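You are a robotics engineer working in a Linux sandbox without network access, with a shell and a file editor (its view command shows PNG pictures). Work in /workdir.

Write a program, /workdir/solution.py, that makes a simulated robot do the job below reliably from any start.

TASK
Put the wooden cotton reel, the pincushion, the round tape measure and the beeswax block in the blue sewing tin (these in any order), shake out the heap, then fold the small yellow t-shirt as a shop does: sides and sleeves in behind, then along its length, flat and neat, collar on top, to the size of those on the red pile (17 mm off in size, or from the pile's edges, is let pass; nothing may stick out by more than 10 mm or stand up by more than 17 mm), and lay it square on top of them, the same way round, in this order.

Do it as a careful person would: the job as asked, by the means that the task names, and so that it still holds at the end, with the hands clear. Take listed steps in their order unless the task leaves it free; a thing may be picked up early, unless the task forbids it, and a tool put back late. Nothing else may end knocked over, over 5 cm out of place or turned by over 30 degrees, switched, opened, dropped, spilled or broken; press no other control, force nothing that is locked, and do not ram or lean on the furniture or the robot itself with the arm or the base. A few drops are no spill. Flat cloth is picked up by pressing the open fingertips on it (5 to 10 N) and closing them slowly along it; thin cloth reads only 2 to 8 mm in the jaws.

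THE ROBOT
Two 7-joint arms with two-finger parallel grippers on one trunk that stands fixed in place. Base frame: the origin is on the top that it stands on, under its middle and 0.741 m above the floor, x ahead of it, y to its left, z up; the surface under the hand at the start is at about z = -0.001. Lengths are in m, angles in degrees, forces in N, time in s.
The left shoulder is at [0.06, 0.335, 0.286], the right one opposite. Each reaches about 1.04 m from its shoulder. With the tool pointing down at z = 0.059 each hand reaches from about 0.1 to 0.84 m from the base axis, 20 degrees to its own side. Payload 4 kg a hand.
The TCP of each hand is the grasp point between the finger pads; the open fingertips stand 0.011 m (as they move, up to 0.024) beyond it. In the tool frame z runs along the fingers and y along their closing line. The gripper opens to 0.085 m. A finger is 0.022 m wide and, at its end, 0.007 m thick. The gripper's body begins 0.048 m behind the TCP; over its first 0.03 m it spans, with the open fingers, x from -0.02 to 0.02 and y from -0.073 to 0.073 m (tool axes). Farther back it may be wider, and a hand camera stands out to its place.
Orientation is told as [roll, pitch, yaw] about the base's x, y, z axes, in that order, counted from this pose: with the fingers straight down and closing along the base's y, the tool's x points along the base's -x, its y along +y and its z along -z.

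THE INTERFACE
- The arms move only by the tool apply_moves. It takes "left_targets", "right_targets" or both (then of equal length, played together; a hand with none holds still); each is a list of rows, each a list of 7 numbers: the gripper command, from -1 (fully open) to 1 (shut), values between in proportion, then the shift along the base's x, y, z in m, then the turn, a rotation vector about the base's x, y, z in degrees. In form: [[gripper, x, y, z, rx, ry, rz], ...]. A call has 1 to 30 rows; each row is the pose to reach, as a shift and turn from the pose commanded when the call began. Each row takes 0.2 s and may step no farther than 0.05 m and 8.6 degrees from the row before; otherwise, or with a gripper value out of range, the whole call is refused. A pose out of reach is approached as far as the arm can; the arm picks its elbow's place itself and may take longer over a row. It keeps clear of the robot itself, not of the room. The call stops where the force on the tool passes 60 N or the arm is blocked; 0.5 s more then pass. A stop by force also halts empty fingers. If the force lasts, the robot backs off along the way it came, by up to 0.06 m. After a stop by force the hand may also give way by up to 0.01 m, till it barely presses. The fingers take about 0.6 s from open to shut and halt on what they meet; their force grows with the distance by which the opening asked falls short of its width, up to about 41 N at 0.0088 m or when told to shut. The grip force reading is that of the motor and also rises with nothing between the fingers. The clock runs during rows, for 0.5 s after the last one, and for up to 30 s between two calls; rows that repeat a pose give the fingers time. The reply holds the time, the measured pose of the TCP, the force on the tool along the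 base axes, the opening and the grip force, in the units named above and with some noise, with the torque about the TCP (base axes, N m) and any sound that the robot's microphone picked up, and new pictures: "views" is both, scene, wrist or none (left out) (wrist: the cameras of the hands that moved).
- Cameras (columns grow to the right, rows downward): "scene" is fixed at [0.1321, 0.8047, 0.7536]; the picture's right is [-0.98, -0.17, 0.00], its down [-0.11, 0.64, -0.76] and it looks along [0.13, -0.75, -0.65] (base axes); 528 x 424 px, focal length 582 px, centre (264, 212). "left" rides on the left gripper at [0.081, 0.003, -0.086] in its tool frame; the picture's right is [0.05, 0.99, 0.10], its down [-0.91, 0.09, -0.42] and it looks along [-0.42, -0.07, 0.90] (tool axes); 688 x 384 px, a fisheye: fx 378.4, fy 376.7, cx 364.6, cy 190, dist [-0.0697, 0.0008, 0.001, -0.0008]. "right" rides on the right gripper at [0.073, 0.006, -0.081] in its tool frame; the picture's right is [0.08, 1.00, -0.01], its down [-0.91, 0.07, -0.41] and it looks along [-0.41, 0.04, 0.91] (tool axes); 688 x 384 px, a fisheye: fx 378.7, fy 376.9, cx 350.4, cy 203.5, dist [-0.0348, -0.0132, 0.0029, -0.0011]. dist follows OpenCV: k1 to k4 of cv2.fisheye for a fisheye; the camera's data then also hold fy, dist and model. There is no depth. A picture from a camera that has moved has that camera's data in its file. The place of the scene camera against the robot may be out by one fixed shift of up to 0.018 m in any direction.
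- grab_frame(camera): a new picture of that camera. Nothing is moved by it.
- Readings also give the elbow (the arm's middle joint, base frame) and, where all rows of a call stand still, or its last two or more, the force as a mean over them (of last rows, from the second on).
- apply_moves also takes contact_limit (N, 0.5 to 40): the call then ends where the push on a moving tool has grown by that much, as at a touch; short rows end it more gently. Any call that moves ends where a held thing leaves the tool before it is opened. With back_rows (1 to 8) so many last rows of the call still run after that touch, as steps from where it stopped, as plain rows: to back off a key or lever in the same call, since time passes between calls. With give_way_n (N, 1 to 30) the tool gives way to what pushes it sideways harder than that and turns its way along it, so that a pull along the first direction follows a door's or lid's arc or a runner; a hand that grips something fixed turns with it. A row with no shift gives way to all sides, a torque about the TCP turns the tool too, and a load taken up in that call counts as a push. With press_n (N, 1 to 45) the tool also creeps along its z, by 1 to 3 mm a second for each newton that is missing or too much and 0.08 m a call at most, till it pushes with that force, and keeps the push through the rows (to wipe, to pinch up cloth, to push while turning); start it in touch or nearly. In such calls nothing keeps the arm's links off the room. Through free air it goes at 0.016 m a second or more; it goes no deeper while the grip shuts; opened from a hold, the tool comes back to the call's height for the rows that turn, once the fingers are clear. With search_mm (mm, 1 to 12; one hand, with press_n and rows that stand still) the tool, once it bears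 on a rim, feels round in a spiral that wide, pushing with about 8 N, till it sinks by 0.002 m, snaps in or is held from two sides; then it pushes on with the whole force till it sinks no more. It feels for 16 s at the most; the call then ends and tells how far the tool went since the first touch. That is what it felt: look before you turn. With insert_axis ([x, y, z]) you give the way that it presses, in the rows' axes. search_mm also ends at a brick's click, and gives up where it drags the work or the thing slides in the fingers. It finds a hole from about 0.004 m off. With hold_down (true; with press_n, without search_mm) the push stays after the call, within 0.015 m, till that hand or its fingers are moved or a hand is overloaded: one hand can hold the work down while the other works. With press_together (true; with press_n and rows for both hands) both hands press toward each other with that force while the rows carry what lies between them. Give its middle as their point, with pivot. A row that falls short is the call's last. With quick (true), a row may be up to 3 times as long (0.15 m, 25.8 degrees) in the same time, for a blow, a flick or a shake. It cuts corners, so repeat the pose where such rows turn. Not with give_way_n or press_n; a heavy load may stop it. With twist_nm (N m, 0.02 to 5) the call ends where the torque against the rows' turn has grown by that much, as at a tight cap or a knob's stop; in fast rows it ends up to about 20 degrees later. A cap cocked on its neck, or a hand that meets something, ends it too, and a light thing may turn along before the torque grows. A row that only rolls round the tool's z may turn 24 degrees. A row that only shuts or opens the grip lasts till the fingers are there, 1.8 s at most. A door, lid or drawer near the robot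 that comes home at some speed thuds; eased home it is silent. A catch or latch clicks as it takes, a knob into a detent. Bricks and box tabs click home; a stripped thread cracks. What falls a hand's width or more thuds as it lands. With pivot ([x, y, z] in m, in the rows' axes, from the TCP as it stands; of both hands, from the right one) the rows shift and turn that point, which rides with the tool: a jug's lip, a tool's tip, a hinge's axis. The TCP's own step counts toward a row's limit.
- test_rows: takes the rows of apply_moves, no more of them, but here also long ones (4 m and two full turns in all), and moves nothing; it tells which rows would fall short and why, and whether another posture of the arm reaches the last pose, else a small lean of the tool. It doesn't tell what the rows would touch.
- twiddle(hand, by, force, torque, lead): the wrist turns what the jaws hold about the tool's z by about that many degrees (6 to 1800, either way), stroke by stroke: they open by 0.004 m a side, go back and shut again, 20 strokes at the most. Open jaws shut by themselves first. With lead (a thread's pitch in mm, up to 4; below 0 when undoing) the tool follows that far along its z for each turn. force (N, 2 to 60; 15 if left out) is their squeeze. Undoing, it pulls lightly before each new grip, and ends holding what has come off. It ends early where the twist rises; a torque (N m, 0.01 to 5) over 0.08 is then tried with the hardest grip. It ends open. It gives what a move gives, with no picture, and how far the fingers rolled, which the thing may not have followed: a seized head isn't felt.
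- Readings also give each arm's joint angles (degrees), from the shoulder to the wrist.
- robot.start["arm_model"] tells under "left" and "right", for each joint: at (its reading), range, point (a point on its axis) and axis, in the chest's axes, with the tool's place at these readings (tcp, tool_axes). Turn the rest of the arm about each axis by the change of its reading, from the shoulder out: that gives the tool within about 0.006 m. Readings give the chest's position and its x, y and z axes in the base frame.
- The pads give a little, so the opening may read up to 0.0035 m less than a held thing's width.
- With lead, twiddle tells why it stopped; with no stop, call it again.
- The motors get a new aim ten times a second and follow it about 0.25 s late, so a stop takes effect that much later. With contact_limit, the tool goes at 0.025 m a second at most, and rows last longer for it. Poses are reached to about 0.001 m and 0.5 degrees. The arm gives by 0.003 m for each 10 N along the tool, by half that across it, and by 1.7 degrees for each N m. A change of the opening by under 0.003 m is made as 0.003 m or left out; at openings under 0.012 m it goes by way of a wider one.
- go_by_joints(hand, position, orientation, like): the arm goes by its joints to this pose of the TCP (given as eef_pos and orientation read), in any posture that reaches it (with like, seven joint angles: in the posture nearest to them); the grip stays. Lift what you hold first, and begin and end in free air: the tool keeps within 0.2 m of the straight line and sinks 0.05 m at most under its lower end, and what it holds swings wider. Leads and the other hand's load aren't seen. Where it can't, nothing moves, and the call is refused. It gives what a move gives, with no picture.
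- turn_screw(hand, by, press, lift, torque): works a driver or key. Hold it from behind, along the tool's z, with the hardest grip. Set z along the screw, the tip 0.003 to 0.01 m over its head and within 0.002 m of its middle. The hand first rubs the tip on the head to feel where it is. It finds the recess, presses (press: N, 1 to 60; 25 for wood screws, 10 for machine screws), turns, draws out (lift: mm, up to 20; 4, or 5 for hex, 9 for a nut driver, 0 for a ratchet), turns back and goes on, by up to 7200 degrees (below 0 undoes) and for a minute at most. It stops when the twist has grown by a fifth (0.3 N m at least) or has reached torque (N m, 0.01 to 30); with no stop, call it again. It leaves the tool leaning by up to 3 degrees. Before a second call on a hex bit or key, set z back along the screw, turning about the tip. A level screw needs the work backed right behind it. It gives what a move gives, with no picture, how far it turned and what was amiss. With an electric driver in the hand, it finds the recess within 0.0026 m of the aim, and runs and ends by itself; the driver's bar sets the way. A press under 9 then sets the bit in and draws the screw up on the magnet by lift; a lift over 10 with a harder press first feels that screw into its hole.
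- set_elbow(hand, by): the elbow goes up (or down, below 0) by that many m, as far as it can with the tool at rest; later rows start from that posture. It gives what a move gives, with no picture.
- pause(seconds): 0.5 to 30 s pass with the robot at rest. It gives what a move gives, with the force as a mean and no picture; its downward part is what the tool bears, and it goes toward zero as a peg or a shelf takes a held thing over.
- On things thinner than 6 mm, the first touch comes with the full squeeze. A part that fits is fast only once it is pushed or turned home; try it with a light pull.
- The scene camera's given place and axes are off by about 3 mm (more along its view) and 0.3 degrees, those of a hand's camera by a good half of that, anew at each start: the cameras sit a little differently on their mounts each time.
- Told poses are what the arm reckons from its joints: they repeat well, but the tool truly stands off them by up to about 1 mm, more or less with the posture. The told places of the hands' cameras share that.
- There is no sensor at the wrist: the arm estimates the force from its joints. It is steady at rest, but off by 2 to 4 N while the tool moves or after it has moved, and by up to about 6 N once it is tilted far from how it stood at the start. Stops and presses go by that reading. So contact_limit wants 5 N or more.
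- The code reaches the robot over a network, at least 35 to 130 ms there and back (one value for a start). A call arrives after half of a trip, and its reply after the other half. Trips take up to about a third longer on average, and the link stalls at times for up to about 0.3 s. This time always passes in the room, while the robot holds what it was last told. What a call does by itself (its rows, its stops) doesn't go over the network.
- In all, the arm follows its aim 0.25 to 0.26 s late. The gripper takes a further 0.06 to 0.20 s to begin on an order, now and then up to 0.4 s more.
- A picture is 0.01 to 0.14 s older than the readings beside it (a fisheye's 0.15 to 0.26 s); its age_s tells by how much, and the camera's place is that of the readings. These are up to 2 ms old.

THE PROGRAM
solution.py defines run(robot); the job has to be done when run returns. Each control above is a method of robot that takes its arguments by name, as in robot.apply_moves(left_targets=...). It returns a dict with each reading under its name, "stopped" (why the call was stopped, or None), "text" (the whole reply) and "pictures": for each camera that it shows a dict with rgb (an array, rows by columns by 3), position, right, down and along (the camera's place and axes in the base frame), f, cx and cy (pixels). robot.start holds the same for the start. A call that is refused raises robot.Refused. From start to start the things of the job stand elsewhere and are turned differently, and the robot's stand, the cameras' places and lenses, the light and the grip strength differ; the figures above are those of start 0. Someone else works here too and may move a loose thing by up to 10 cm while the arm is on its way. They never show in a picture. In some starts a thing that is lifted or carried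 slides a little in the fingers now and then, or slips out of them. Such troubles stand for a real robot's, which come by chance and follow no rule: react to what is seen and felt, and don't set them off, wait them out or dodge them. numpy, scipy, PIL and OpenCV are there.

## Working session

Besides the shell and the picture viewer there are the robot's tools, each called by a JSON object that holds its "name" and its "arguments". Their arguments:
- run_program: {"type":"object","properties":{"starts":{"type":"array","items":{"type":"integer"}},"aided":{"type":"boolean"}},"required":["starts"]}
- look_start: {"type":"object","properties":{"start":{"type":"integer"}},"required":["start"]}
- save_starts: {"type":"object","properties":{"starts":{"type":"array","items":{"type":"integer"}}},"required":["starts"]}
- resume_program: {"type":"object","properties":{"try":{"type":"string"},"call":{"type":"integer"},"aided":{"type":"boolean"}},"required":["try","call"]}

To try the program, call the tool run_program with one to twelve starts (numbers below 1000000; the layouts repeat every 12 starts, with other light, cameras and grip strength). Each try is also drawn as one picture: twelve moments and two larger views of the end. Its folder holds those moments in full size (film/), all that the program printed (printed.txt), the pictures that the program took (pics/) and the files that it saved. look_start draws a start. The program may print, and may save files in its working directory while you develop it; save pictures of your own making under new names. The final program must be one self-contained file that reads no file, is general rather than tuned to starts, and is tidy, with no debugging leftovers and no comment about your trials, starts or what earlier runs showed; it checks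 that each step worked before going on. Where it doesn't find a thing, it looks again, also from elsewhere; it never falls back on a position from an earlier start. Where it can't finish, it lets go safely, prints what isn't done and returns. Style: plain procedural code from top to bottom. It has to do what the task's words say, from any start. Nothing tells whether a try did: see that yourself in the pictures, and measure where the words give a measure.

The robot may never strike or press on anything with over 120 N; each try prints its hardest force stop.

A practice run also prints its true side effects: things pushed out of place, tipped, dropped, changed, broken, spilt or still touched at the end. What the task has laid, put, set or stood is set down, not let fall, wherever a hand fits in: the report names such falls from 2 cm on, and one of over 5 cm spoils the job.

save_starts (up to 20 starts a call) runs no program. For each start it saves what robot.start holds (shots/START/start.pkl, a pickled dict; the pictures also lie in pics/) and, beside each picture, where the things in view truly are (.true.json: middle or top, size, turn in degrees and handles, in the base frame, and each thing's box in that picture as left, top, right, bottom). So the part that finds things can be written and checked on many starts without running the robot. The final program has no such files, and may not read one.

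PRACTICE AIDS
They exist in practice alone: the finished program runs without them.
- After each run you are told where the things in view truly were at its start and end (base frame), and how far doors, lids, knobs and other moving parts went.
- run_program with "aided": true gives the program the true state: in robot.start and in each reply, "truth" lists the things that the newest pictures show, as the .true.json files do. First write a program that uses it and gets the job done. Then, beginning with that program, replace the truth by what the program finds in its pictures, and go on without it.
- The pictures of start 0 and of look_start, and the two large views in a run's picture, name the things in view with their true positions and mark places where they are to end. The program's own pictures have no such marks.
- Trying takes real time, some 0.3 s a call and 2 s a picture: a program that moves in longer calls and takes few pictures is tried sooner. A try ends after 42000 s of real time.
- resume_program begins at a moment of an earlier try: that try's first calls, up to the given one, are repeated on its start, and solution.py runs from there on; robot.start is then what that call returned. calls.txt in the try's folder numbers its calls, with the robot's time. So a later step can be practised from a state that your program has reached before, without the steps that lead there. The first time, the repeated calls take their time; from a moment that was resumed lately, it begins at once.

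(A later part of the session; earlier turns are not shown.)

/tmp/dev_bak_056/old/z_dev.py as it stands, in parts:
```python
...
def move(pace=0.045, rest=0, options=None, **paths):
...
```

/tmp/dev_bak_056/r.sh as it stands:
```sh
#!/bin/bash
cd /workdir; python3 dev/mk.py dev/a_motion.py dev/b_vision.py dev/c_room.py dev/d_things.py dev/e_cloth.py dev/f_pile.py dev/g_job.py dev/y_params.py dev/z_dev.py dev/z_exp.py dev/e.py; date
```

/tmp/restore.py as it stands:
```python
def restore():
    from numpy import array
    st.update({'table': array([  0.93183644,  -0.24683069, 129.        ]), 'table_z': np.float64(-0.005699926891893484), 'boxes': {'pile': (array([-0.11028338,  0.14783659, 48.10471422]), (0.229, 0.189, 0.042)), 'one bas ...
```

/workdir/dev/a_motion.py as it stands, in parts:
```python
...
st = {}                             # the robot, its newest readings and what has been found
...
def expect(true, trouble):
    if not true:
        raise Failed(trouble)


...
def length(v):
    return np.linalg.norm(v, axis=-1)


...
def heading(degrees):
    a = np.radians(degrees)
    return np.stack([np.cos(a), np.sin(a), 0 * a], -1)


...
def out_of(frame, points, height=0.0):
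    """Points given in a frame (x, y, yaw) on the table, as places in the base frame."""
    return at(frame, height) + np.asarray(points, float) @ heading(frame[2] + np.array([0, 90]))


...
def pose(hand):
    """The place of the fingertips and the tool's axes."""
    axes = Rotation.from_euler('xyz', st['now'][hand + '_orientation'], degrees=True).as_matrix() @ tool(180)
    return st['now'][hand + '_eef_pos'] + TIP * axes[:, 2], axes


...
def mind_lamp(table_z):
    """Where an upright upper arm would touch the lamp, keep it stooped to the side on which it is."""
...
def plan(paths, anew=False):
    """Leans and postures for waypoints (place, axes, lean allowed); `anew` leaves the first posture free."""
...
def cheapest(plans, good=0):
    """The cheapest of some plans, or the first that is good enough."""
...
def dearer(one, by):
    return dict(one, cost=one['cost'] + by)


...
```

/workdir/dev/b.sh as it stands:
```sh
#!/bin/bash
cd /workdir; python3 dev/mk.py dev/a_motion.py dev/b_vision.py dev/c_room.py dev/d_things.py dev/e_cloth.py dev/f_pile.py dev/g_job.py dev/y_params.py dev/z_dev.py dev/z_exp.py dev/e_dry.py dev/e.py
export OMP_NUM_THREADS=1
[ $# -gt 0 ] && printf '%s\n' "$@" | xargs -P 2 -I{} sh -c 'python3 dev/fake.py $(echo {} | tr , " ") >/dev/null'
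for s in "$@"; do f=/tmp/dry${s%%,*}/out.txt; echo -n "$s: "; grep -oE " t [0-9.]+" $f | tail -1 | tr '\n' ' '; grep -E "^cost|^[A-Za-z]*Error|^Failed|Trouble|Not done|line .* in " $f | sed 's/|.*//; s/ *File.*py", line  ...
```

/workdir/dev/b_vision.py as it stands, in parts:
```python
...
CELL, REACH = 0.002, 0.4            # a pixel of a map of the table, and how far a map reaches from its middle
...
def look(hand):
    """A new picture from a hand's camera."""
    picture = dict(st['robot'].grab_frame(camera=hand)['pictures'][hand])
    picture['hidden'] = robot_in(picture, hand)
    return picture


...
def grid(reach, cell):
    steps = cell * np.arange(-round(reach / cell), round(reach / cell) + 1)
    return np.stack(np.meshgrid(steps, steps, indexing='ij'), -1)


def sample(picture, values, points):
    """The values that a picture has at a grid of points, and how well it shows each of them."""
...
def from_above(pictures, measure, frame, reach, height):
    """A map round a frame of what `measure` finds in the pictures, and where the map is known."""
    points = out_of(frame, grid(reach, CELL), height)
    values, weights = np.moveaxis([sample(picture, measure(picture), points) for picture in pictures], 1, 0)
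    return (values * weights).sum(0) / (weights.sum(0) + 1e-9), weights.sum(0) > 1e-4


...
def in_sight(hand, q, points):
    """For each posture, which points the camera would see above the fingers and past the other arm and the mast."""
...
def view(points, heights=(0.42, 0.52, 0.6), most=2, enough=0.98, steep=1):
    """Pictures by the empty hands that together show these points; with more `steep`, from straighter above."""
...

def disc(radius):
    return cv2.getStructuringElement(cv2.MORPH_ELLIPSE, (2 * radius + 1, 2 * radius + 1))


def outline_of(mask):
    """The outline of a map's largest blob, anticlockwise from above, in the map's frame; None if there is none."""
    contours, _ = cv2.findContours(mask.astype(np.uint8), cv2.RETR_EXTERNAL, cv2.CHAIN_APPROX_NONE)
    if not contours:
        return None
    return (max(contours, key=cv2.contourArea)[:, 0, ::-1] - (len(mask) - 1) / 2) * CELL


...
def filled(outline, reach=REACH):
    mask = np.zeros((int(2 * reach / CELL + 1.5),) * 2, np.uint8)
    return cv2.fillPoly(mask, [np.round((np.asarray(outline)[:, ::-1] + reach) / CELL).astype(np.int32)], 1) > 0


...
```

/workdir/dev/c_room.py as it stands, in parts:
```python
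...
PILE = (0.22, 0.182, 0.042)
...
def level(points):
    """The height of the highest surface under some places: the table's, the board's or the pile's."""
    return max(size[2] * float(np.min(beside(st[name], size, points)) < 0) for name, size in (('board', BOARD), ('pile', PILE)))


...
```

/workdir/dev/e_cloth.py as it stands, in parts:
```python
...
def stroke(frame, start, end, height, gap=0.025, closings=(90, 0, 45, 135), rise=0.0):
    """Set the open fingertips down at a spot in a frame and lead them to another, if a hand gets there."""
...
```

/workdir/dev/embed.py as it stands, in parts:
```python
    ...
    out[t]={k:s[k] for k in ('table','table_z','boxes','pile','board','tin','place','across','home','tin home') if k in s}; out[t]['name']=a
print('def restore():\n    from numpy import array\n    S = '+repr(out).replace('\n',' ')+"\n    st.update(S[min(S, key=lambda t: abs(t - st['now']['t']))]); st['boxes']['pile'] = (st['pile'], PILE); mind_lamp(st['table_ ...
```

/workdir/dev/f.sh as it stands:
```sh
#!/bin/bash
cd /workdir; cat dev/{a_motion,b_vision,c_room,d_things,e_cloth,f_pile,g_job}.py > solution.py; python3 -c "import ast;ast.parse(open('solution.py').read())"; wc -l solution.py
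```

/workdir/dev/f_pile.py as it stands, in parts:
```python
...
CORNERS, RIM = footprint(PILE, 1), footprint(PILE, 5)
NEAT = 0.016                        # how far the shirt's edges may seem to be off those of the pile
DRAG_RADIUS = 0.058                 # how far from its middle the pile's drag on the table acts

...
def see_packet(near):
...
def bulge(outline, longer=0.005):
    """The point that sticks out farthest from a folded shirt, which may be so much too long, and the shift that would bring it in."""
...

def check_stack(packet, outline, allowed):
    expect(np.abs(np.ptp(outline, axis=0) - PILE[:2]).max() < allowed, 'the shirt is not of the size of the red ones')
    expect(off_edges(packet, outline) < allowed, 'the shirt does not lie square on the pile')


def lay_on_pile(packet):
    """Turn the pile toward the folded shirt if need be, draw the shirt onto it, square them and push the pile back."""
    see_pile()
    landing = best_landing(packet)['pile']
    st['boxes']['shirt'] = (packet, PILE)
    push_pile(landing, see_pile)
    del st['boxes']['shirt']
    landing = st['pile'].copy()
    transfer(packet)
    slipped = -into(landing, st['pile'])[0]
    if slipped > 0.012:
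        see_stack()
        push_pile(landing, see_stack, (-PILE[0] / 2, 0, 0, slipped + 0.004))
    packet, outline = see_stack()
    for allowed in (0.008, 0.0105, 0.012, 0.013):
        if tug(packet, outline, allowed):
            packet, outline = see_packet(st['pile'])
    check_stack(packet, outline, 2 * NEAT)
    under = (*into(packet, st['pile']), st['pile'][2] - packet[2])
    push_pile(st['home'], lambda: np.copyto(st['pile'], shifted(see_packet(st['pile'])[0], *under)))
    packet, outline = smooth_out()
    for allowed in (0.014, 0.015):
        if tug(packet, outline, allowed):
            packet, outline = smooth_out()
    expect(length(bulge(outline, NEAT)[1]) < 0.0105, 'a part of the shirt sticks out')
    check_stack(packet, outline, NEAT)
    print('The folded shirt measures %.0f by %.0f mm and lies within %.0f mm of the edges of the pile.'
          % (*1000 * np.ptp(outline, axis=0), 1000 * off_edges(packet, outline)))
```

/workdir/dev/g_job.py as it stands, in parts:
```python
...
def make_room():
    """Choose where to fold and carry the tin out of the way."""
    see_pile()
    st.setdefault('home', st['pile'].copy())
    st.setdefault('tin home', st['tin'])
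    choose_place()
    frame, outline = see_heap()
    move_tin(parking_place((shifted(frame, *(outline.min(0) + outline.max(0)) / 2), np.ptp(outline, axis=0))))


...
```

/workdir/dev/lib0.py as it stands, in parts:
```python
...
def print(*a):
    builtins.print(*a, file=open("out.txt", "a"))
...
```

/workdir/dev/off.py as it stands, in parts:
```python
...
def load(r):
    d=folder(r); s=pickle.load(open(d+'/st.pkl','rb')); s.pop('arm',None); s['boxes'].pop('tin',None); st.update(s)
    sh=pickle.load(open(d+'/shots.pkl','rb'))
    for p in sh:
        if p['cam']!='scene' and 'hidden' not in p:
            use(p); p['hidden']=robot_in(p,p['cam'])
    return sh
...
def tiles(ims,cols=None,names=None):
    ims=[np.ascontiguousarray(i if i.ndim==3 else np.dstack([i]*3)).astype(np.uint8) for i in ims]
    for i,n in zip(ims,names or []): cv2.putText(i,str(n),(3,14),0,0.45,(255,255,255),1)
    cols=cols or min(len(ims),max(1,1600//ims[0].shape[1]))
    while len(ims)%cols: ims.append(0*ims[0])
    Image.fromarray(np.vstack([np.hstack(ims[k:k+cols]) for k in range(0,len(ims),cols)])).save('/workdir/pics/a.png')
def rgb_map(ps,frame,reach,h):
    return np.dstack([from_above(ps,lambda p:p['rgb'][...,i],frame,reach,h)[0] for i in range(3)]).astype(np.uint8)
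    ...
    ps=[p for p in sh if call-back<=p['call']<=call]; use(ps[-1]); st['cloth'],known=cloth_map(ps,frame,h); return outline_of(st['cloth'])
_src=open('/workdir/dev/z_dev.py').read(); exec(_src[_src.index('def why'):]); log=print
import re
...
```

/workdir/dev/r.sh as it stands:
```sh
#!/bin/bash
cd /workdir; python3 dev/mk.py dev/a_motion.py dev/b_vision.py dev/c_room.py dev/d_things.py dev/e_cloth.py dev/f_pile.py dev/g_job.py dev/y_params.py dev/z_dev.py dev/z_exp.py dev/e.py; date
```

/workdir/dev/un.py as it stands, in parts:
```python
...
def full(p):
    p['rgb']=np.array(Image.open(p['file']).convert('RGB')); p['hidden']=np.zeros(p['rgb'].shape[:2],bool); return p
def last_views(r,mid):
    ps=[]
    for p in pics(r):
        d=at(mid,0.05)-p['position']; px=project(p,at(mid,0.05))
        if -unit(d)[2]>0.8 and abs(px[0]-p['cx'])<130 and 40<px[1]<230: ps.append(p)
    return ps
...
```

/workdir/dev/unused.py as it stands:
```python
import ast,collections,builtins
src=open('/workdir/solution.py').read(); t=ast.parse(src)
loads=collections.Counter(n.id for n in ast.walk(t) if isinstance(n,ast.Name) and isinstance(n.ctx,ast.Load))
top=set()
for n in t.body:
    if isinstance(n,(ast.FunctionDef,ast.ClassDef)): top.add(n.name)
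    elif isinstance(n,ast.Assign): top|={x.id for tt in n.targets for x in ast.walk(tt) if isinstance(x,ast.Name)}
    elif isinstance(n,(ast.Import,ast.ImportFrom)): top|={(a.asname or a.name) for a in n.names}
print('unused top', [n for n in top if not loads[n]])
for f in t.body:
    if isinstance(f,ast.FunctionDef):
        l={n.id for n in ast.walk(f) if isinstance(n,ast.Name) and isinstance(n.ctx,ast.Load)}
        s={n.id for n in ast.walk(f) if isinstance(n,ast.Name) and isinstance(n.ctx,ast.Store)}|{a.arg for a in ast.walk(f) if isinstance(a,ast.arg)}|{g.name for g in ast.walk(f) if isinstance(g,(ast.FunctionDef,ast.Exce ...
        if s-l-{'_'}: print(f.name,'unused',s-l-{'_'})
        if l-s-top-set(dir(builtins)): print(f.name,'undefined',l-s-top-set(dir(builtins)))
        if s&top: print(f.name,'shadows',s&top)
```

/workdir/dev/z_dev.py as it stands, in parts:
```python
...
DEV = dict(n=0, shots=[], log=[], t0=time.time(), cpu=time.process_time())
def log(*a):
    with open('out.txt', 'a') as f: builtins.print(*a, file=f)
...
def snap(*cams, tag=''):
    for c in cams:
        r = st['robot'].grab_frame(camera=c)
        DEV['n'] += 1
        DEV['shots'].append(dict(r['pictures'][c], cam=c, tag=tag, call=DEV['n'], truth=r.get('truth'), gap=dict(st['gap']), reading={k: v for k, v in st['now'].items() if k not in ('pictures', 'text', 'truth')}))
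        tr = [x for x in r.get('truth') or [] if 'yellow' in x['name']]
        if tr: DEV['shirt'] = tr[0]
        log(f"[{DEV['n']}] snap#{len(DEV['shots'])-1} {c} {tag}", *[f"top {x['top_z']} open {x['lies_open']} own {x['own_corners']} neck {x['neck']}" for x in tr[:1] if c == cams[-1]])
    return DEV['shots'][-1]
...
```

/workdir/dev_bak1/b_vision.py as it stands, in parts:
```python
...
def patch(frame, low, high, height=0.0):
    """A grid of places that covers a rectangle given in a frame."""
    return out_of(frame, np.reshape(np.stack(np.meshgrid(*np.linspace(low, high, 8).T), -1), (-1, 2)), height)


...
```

View /workdir/pics/a.png

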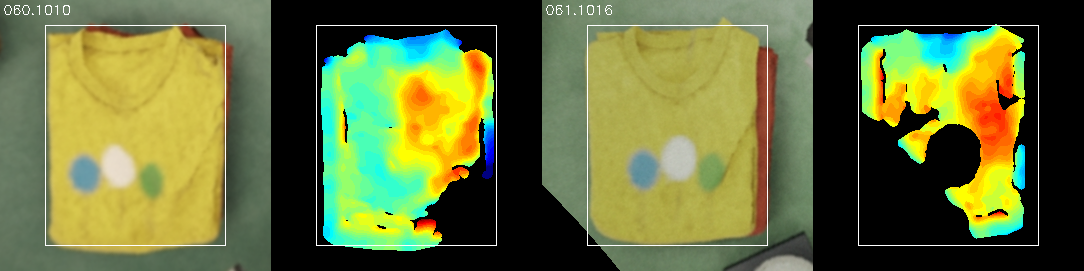

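```bash
cd /workdir; rm -rf /tmp/dev_bak_057; cp -r dev /tmp/dev_bak_057; python3 - <<'EOF'
def sub(p,a,b):
    s=open(p).read(); assert s.count(a)==1,(p,a); open(p,'w').write(s.replace(a,b))
sub('dev/b_vision.py',"""['pictures'][hand])
    picture['hidden']""","""['pictures'][hand], hand=hand)
    picture['hidden']""")
sub('dev/z_dev.py',"cam=c, tag=tag","cam=c, hand=c, tag=tag")
sub('dev/b_vision.py',"""def disc(radius):""",'''def side_by_side(points):
    """Three pictures of these points, taken by one hand from the corners of a small triangle."""
    pictures = view(points, (0.4, 0.46), most=1, steep=5)
    hand = pictures[0]['hand']
    tip, axes = pose(hand)
    ways = [plan({hand: [(tip + 0.08 * way, axes, 0) for way in (0, heading(side), heading(side + 60))]}) for side in range(0, 360, 30)]
    best = cheapest([dearer(way, 200 * (~in_sight(hand, way['q'][hand], points)[0]).mean()) for way in ways])
    for waypoint in best['path'][hand][1:]:
        move({hand: [waypoint]}, rest=1)
        pictures.append(look(hand))
    return pictures


def blurred(image, width):
    return cv2.GaussianBlur(image, (0, 0), width)


def agreement(pictures, points):
    """How well the fine pattern of some pictures agrees at a grid of points, from -1 to 1."""
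    grains = []
    for picture in pictures:
        values, weight = sample(picture, np.log(picture['rgb'] + 20.0) * [1, 1, 0.3], points)
        grain = blurred(values, 0.9) - blurred(values, 5)
        grains.append((grain, np.sqrt(blurred((grain ** 2).sum(2), 5) + 1e-9), blurred(np.float32(weight > 0.1), 5) > 0.97))
    total, count = 0, 1e-3
    for (a, a_size, a_seen), (b, b_size, b_seen) in itertools.combinations(grains, 2):
        total, count = total + blurred((a * b).sum(2), 5) / (a_size * b_size) * (a_seen & b_seen), count + (a_seen & b_seen)
    return blurred(total / count, 2)


def relief(pictures, frame, reach, heights):
    """A map round a frame of the height at which the pictures agree best, and where it can be believed."""
    scores = np.array([agreement(pictures, out_of(frame, grid(reach, CELL / 2), height))[::2, ::2] for height in heights])
    found = heights[scores.argmax(0)]
    return found, (scores.max(0) > 0.55) & (ndimage.morphological_gradient(found, 3) < 0.0065)


def disc(radius):''')
sub('dev/f_pile.py',"""def check_stack(""",'''def hump(packet, outline):
    """The spot where the shirt on the pile stands up most, and how far it does so above the general level."""
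    pictures = side_by_side(patch(packet, (-0.13, -0.11), (0.13, 0.11), PILE[2] + 0.018))
    heights, sure = relief(pictures, packet, 0.13, PILE[2] + np.arange(-0.006, 0.056, 0.001))
    pieces, _ = ndimage.label(ndimage.binary_opening(sure & ndimage.binary_erosion(filled(outline, 0.13), disc(3)), disc(2)))
    sure = (pieces > 0) & (np.bincount(pieces.ravel())[pieces] * CELL ** 2 > 0.004)
    expect(sure.any(), 'the height of the shirt is not to be seen')
    usual, top = np.percentile(heights[sure], (50, 99.5))
    return grid(0.13, CELL)[sure][blurred(1.0 * (sure & (heights >= top)), 3)[sure].argmax()], top + CREST - usual


def flatten(packet, outline):
    """Pat down the highest spots of the shirt on the pile; give its frame, its outline and how far it stands up."""
    spot, height = hump(packet, outline)
    for _ in range(4):
        if height > FLAT - 0.003:
            spot = np.clip(spot, 0.02 - CORNERS[0], CORNERS[0] - 0.02)
            stroke(packet, spot, spot, PILE[2] + 0.005, 0.012, (0, 45, 135, 90))
            spot, height = hump(packet, outline)
    return *see_packet(st['pile']), height


def check_stack(''')
sub('dev/f_pile.py',"""DRAG_RADIUS =""","""FLAT = 0.017                        # how far a part of it may stand up
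CREST = 0.0025                      # what a height map smooths off the top of a hump
DRAG_RADIUS =""")
sub('dev/f_pile.py',"""    expect(length(bulge(outline, NEAT)[1]) < 0.0105""","""    packet, outline, height = flatten(packet, outline)
    expect(height < FLAT, 'a part of the shirt stands up')
    expect(length(bulge(outline, NEAT)[1]) < 0.0105""")
sub('dev/f_pile.py',"""mm and lies within %.0f mm of the edges of the pile.'
          % (*1000 * np.ptp(outline, axis=0), 1000""","""mm, stands up by %.1f mm and lies within %.0f mm of the edges of the pile.'
          % (*1000 * np.ptp(outline, axis=0), 1000 * height, 1000""")
EOF
cat > /tmp/st5.py <<'EOF'
exec(open('/workdir/dev/off.py').read())
import time
D=pickle.load(open('/tmp/ster.pkl','rb')); E=[]
for o in D:
    st['table_z']=o['zt']; side_by_side=lambda p:o['ps']; t=time.time()
    y=(from_above(o['ps'],yellowness,o['pile'],0.135,0.056)[0]>0.22).astype(np.uint8)
    spot,h=hump(o['pile'],outline_of(cv2.morphologyEx(y,cv2.MORPH_CLOSE,disc(5))))
    E.append((o['top'],h,*spot))
print(time.time()-t)
E=np.array(E)*1000
for t in np.unique(E[:,0].round()): print(t,[(round(float(e[1]),1),int(e[2]),int(e[3])) for e in E if round(e[0])==t])
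EOF
timeout 560 python3 /tmp/st5.py
```

```text
2.6666312217712402
26.0 [(10.5, -4, -54)]
27.0 [(10.5, -82, 66)]
28.0 [(10.5, 6, 68), (11.5, -86, -50), (14.5, -96, 52)]
29.0 [(10.5, -28, -40), (10.5, -58, -28), (14.5, 18, 20)]
30.0 [(15.5, -70, -48), (12.5, -12, 12), (11.5, 52, -22), (11.5, 12, -54), (13.5, -12, 34), (13.5, 0, -50)]
31.0 [(12.5, -72, 62), (13.5, 6, -34), (14.5, 2, -52), (8.5, 0, -54), (13.5, -30, -54)]
32.0 [(12.5, 2, -30), (17.5, -34, -14), (14.5, -18, -50), (14.5, -34, -60), (11.5, 6, 16), (13.5, -34, -6)]
33.0 [(14.5, 14, 54), (13.5, -50, 58), (14.5, 0, -44), (13.5, 80, 52), (16.5, -14, 20), (15.5, -26, -80)]
34.0 [(11.5, 32, -68), (16.5, -16, -46), (17.5, 4, -40), (17.5, 10, -32)]
35.0 [(17.5, -10, -46), (19.5, 0, -54), (13.5, -12, -32), (15.5, -18, -28), (17.5, 0, -46)]
36.0 [(12.5, -26, -44), (14.5, 26, -72), (12.5, 22, -18), (17.5, 0, -50), (15.5, -18, -40)]
37.0 [(15.5, -18, -42), (15.5, 86, -48), (15.5, 28, 2)]
38.0 [(16.5, 90, 28), (14.5, 54, 52), (12.5, -76, 56), (14.5, -64, -58), (18.5, -12, -56)]
40.0 [(13.5, 8, -62), (17.5, 20, -6)]
41.0 [(18.5, -16, -50)]
42.0 [(14.1, -78, 62)]
44.0 [(19.5, -20, -58)]
45.0 [(20.5, -66, 88)]
46.0 [(16.5, -20, -52)]
51.0 [(26.5, 66, -46)]
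```

```bash
cd /workdir; python3 - <<'EOF'
import pickle,numpy as np
out={}
for t,d,z,pile,tin in ((679,'055_start122',-0.0085,(0.128,0.543,-6),(0.58,0.679,3)),(825,'055_start128',-0.009,(0.273,0.349,-25),(0.686,0.478,76))):
    s=pickle.load(open(f'runs/{d}/st.pkl','rb')); o=out[t]={k:s[k] for k in ('table','table_z','boxes','pile','board','tin','place','across','home','tin home')}
    o.update(table_z=z,pile=np.array(pile,float),tin=np.array(tin,float),name=d); o['boxes']['tin']=(o['tin'],(0.17,0.14,0.046))
open('dev/e.py','w').write('def restore():\n    from numpy import array\n    S = '+repr(out).replace('\n',' ')+"""
    st.update(S[min(S, key=lambda t: abs(t - st['now']['t']))]); st['boxes']['pile'] = (st['pile'], PILE); mind_lamp(st['table_z']); st['left undone'] = []
def main():
    restore()
    packet, outline = see_packet(st['pile'])
    for k in range(9):
        spot, height = hump(packet, outline)
        log('@@', spot, round(1000 * height, 1), 'true', round(1000 * (DEV['shirt']['top_z'] - st['table_z'] - 0.042), 1), DEV['shirt']['centre'])
        spot = np.clip(spot, 0.02 - CORNERS[0], CORNERS[0] - 0.02)
        if k < 8: stroke(packet, spot, spot, PILE[2] + (0.005 if k < 4 else 0.001), 0.012, (0, 45, 135, 90))
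    packet2, outline2 = see_packet(st['pile']); log('@@', packet, packet2, np.ptp(outline, axis=0), np.ptp(outline2, axis=0))
""")
EOF
dev/r.sh
```

```text
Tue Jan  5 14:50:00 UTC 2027
```

{"name": "resume_program", "arguments": {"try": "057_start1010", "call": 268, "aided": true}}

```text
start 1010: the program ran to its end; ended at 843 s after 81 calls; force stops 0; side effects: none; picture: runs/062_start1010/film.png
truly, at the start (base frame, m): wooden cotton reel middle [0.481, 0.24, 0.024], turned 55.0 degrees; blue sewing tin inside top [0.45, 0.138, 0.007], turned -84.0 degrees; pincushion middle [0.45, 0.32, 0.023], turned -138.0 degrees; round tape measure middle [0.371, 0.301, 0.012], turned 22.0 degrees; beeswax block middle [0.368, 0.236, 0.013], turned 25.0 degrees; small yellow t-shirt middle [0.153, 0.093, 0.023], its own corners (two of the hem, then the upper outer ends) [[0.177, 0.015, -0.007], [0.151, 0.084, -0.007], [0.242, 0.165, -0.007], [0.091, 0.02, -0.007]], the middle of its top edge [0.155, 0.182, -0.003], 21% lying open; blue sewing tin middle [0.45, 0.138, 0.02], turned -84.0 degrees; mending board middle [0.439, 0.198, -0.003], turned -78.0 degrees; dark willow basket middle [0.403, -0.25, 0.029], turned -20.0 degrees; blue shorts middle [0.331, 0.847, 0.044], its own corners (two of the hem, then the upper outer ends) [[0.353, 0.905, 0.013], [0.255, 0.852, 0.013], [0.232, 0.868, 0.037], [0.342, 0.947, 0.016]], the middle of its top edge [0.247, 0.827, 0.057], 20% lying open; wicker basket middle [0.322, 0.842, 0.029], turned 18.0 degrees; folded red t-shirt middle [0.128, 0.543, 0.023], turned -96.0 degrees
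truly, at the end (base frame, m): wooden cotton reel middle [0.542, 0.714, 0.017], turned 140.0 degrees; blue sewing tin inside top [0.58, 0.679, -0.004], turned 3.0 degrees; pincushion middle [0.549, 0.647, 0.016], turned -52.0 degrees; round tape measure middle [0.609, 0.652, 0.005], turned 108.0 degrees; beeswax block middle [0.607, 0.718, 0.006], turned 92.0 degrees; small yellow t-shirt middle [0.12, 0.533, 0.044], its own corners (two of the hem, then the upper outer ends) [[0.228, 0.544, 0.05], [0.207, 0.495, 0.042], [0.162, 0.505, 0.042], [0.125, 0.462, 0.047]], the middle of its top edge [0.224, 0.53, 0.043], 25% lying open; folded red t-shirt middle [0.128, 0.543, 0.023], turned -96.0 degrees; folded red t-shirt middle [0.129, 0.531, 0.002], turned -98.0 degrees
```

{"name": "resume_program", "arguments": {"try": "057_start1016", "call": 310, "aided": true}}

```text
start 1016: the program ran to its end; ended at 970 s after 82 calls; force stops 0; side effects: none; picture: runs/063_start1016/film.png
truly, at the start (base frame, m): wooden cotton reel middle [0.518, -0.006, 0.023], turned -38.0 degrees; blue sewing tin inside top [0.421, -0.092, 0.006], turned 76.0 degrees; pincushion middle [0.519, 0.073, 0.022], turned 48.0 degrees; round tape measure middle [0.454, 0.085, 0.011], turned 134.0 degrees; beeswax block middle [0.406, 0.021, 0.012], turned -32.0 degrees; small yellow t-shirt middle [0.178, -0.023, 0.023], its own corners (two of the hem, then the upper outer ends) [[0.179, -0.104, -0.008], [0.174, -0.031, -0.008], [0.283, 0.022, -0.008], [0.098, -0.076, -0.008]], the middle of its top edge [0.205, 0.061, -0.003], 21% lying open; folded red t-shirt middle [0.273, 0.348, 0.022], turned -115.0 degrees; folded red t-shirt middle [0.271,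 0.339, 0.001], turned -117.0 degrees; mending board middle [0.451, -0.027, -0.003], turned -110.0 degrees; blue sewing tin middle [0.421, -0.092, 0.02], turned 76.0 degrees
truly, at the end (base frame, m): wooden cotton reel middle [0.639, 0.454, 0.016], turned -33.0 degrees; blue sewing tin inside top [0.686, 0.478, -0.005], turned 76.0 degrees; pincushion middle [0.712, 0.437, 0.015], turned 91.0 degrees; round tape measure middle [0.721, 0.498, 0.004], turned 134.0 degrees; beeswax block middle [0.652, 0.513, 0.005], turned -14.0 degrees; small yellow t-shirt middle [0.275, 0.353, 0.044], its own corners (two of the hem, then the upper outer ends) [[0.371, 0.317, 0.043], [0.334, 0.287, 0.046], [0.333, 0.395, 0.043], [0.276, 0.3, 0.05]], the middle of its top edge [0.364, 0.304, 0.041], 24% lying open; blue shorts middle [0.458, 0.633, 0.043], its own corners (two of the hem, then the upper outer ends) [[0.519, 0.644, 0.012], [0.424, 0.701, 0.012], [0.426, 0.729, 0.037], [0.55, 0.674, 0.016]], the middle of its top edge [0.399, 0.696, 0.056], 20% lying open; folded red t-shirt middle [0.273, 0.349, 0.022], turned -115.0 degrees; wicker basket middle [0.449, 0.638, 0.029], turned -41.0 degrees; folded red t-shirt middle [0.271, 0.339, 0.001], turned -117.0 degrees
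```

```bash
cd /workdir; cp keep/final_v1.py solution.py; for d in runs/062* runs/063*; do echo $d; grep -E "@@|Error|Failed|!!" $d/out.txt; done; grep "gap 0.01" runs/062*/out.txt | cut -c1-170 | head -8
```

```text
runs/062_start1010
@@ [-0.034 -0.05 ] 13.5 true 33.5 [0.122, 0.538, 0.044]
@@ [ 0.07  -0.074] 12.5 true 34.5 [0.121, 0.538, 0.044]
@@ [ 0.07  -0.074] 11.5 true 31.5 [0.121, 0.538, 0.044]
@@ [-0.036 -0.048] 11.5 true 31.5 [0.122, 0.537, 0.044]
@@ [-0.034 -0.052] 11.5 true 31.5 [0.121, 0.537, 0.044]
@@ [ 0.016 -0.022] 10.5 true 31.5 [0.121, 0.537, 0.044]
@@ [-0.04  -0.052] 11.5 true 31.5 [0.121, 0.536, 0.044]
@@ [-0.032 -0.058] 12.5 true 32.5 [0.121, 0.536, 0.044]
@@ [-0.04  -0.042] 13.5 true 32.5 [0.12, 0.533, 0.044]
@@ [ 0.126  0.541 -5.631] [ 0.123  0.536 -5.437] [0.228 0.18 ] [0.226 0.18 ]
runs/063_start1016
@@ [ 0.02  -0.042] 10.5 true 29.0 [0.276, 0.355, 0.044]
@@ [ 0.016 -0.046] 10.5 true 28.0 [0.276, 0.354, 0.044]
@@ [ 0.02 -0.04] 11.5 true 28.0 [0.276, 0.354, 0.044]
@@ [ 0.01  -0.048] 10.5 true 28.0 [0.276, 0.354, 0.044]
@@ [ 0.026 -0.044] 11.5 true 29.0 [0.275, 0.354, 0.044]
@@ [-0.006 -0.036] 9.5 true 28.0 [0.275, 0.354, 0.044]
@@ [-0.004 -0.042] 9.5 true 28.0 [0.275, 0.354, 0.044]
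@@ [ 0.014 -0.042] 11.5 true 28.0 [0.275, 0.353, 0.044]
@@ [ 0.012 -0.046] 8.5 true 27.0 [0.275, 0.353, 0.044]
@@ [  0.277   0.351 -24.131] [  0.279   0.354 -25.016] [0.225 0.173] [0.224 0.172]
[13] apply 2s t 695.4 +3.8 cpu 2.8 | l [0.221 0.536 0.331] lean 14 gap 0.012 F [-1.9, -0.7, -1.2] q [-37, -6, -2, 105, 14, 84, -90]
[14] go_by 3s t 700.5 +5.1 | l [0.088 0.495 0.159] lean 16 gap 0.012 F [-0.3, 1.6, 0.8] q [-79, 5, 4, 131, -1, 60, -1]
[15] apply 17s t 703.7 +3.2 | l [0.087 0.494 0.162] lean 16 gap 0.012 F [-1.9, 1.4, -2.0] q [-80, 5, 2, 130, 0, 61, -2]
[16] go_by 3s t 708.8 +5.1 | l [0.152 0.495 0.328] lean 14 gap 0.012 F [-1.8, 1.0, -2.5] q [-36, -18, 0, 114, 14, 86, -88]
[18] apply 1s t 710.1 +1.3 | l [0.222 0.455 0.331] lean 14 gap 0.012 F [-3.4, 0.6, -1.4] q [-33, -11, -12, 109, 11, 88, -102]
[20] apply 1s t 711.4 +1.3 | l [0.22  0.535 0.332] lean 14 gap 0.012 F [-0.9, -0.7, -2.2] q [-37, -6, -3, 105, 14, 84, -90]
[22] go_by 5s t 718.2 +6.8 cpu 2.6 | l [0.188 0.464 0.159] lean 16 gap 0.012 F [-0.8, 1.5, 0.2] q [-57, 6, 2, 130, -8, 59, -21]
[23] apply 16s t 721.4 +3.2 | l [0.189 0.464 0.161] lean 16 gap 0.012 F [-1.1, 0.3, -1.8] q [-58, 5, 2, 130, -8, 59, -20]
```

```bash
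cd /workdir; python3 - <<'EOF'
def sub(p,a,b):
    s=open(p).read(); assert s.count(a)==1,(p,a); open(p,'w').write(s.replace(a,b))
sub('dev/f_pile.py',"""        if height > FLAT - 0.003:""","""        if height > FLAT - 0.004:""")
sub('dev/f_pile.py',"""            spot, height = hump(packet, outline)
    return *see_packet(st['pile']), height""","""            packet, outline = see_packet(st['pile'])
            spot, height = hump(packet, outline)
    return packet, outline, height""")
sub('dev/f_pile.py',"""    pieces, _ = ndimage.label(ndimage.binary_opening(sure & ndimage.binary_erosion(filled(outline, 0.13), disc(3)), disc(2)))
    sure = (pieces > 0) & (np.bincount(pieces.ravel())[pieces] * CELL ** 2 > 0.004)
    expect(sure.any(), 'the height of the shirt is not to be seen')
""","""    pieces, count = ndimage.label(ndimage.binary_opening(sure & ndimage.binary_erosion(filled(outline, 0.13), disc(3)), disc(2)))
    expect(count, 'the height of the shirt is not to be seen')
    sizes = np.bincount(pieces[pieces > 0])
    sure = sizes[pieces] > 0.2 * sizes.max()
""")
sub('dev/f_pile.py',"stands up by %.1f mm","stands up by %.0f mm")
EOF
cat >> dev/e_dry.py <<'EOF'
    HUMPS = [0.005, 0.015, 0.015]
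    def relief(pictures, frame, reach, heights): c = grid(reach, CELL); return 0.06 + HUMPS.pop() * (length(c - [0.08, 0.07 * (-1) ** len(HUMPS)]) < 0.015), length(c) < 1
EOF
cp dev/e_main.py dev/e.py; (dev/b.sh 0 1 2 3 4 5 6 7 8 9 10 11 > /tmp/dry_all.txt 2>&1 &); cat > /tmp/rs.py <<'EOF'
exec(open('/workdir/dev/un.py').read())
ims=[];names=[]
for k,(x,y,z,yaw) in {1013:(0.179,0.505,-0.001,-14),1015:(-0.111,0.146,0.004,43)}.items():
    st['table_z']=z-0.0055; fr=np.array([x,y,yaw]); ps=[full(p) for p in last_views(f'057.{k}',fr) if p['position'][2]>0.36]
    ps=[p for p in ps if (from_above([p],yellowness,fr,0.07,0.054)[0]>0.22).mean()>0.6 and p['n']<560]
    for p in ps[:1]+ps[-6:]:
        CELL=0.0015; ims.append(rgb_map([p],fr,0.165,0.054)[::-1,::-1]); names.append(f"{k}:{p['n']}"); CELL=0.002
tiles(ims,7,names)
EOF
python3 /tmp/rs.py; for i in $(seq 1 54); do if [ $(wc -l < /tmp/dry_all.txt) -ge 12 ]; then break; fi; sleep 10; done; cat /tmp/dry_all.txt; grep -h "measures" /tmp/dry{0..11}/out.txt | sort | uniq -c
```

```text
0:  t 728.9 
1:  t 821.5 
2:  t 730.4 
3:  t 861.9 
4:  t 770.5 
5:  t 728.0 
6:  t 742.6 
7:  t 929.1 
8:  t 788.8 
9:  t 760.4 
10:  t 666.3 
11:  t 957.5 
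      6 The folded shirt measures 220 by 182 mm, stands up by 8 mm and lies within 1 mm of the edges of the pile.
      1 The folded shirt measures 220 by 184 mm, stands up by 8 mm and lies within 1 mm of the edges of the pile.
      5 The folded shirt measures 221 by 185 mm, stands up by 8 mm and lies within 1 mm of the edges of the pile.
```

View /workdir/pics/a.png

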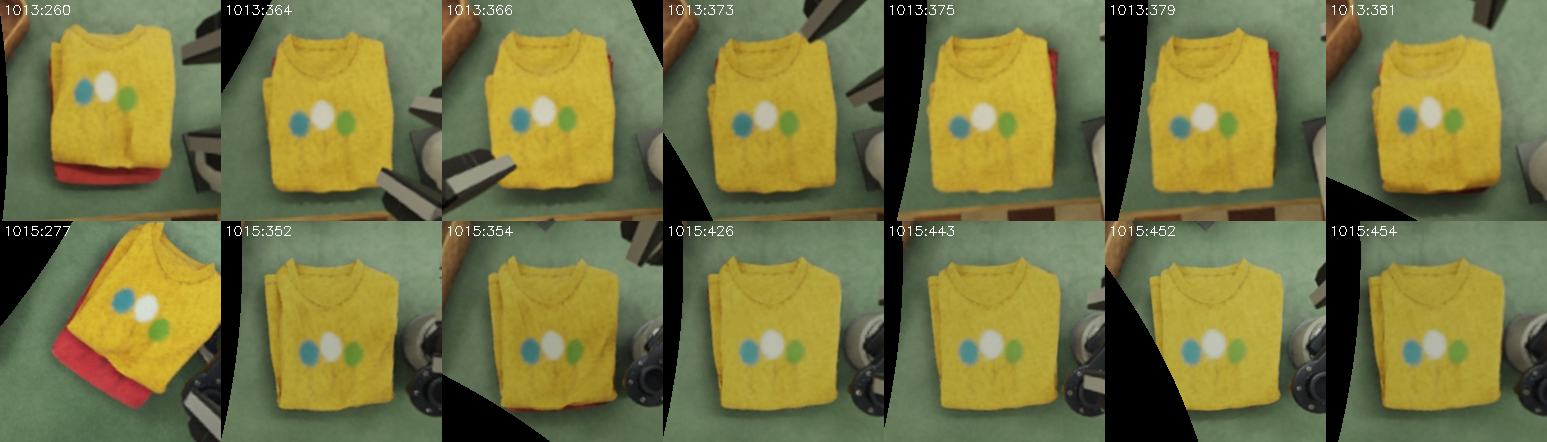

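```bash
cd /workdir; dev/f.sh; python3 dev/unused.py; awk '{ print length($0) }' solution.py | sort -n | tail -1; grep -nE "truth|open\(|pickle|P\[" solution.py; cp solution.py keep/final_v2.py; diff keep/final_v1.py keep/final_v2.py | grep -c '^>'
```

```text
1970 solution.py
unused top ['run']
141
68
```

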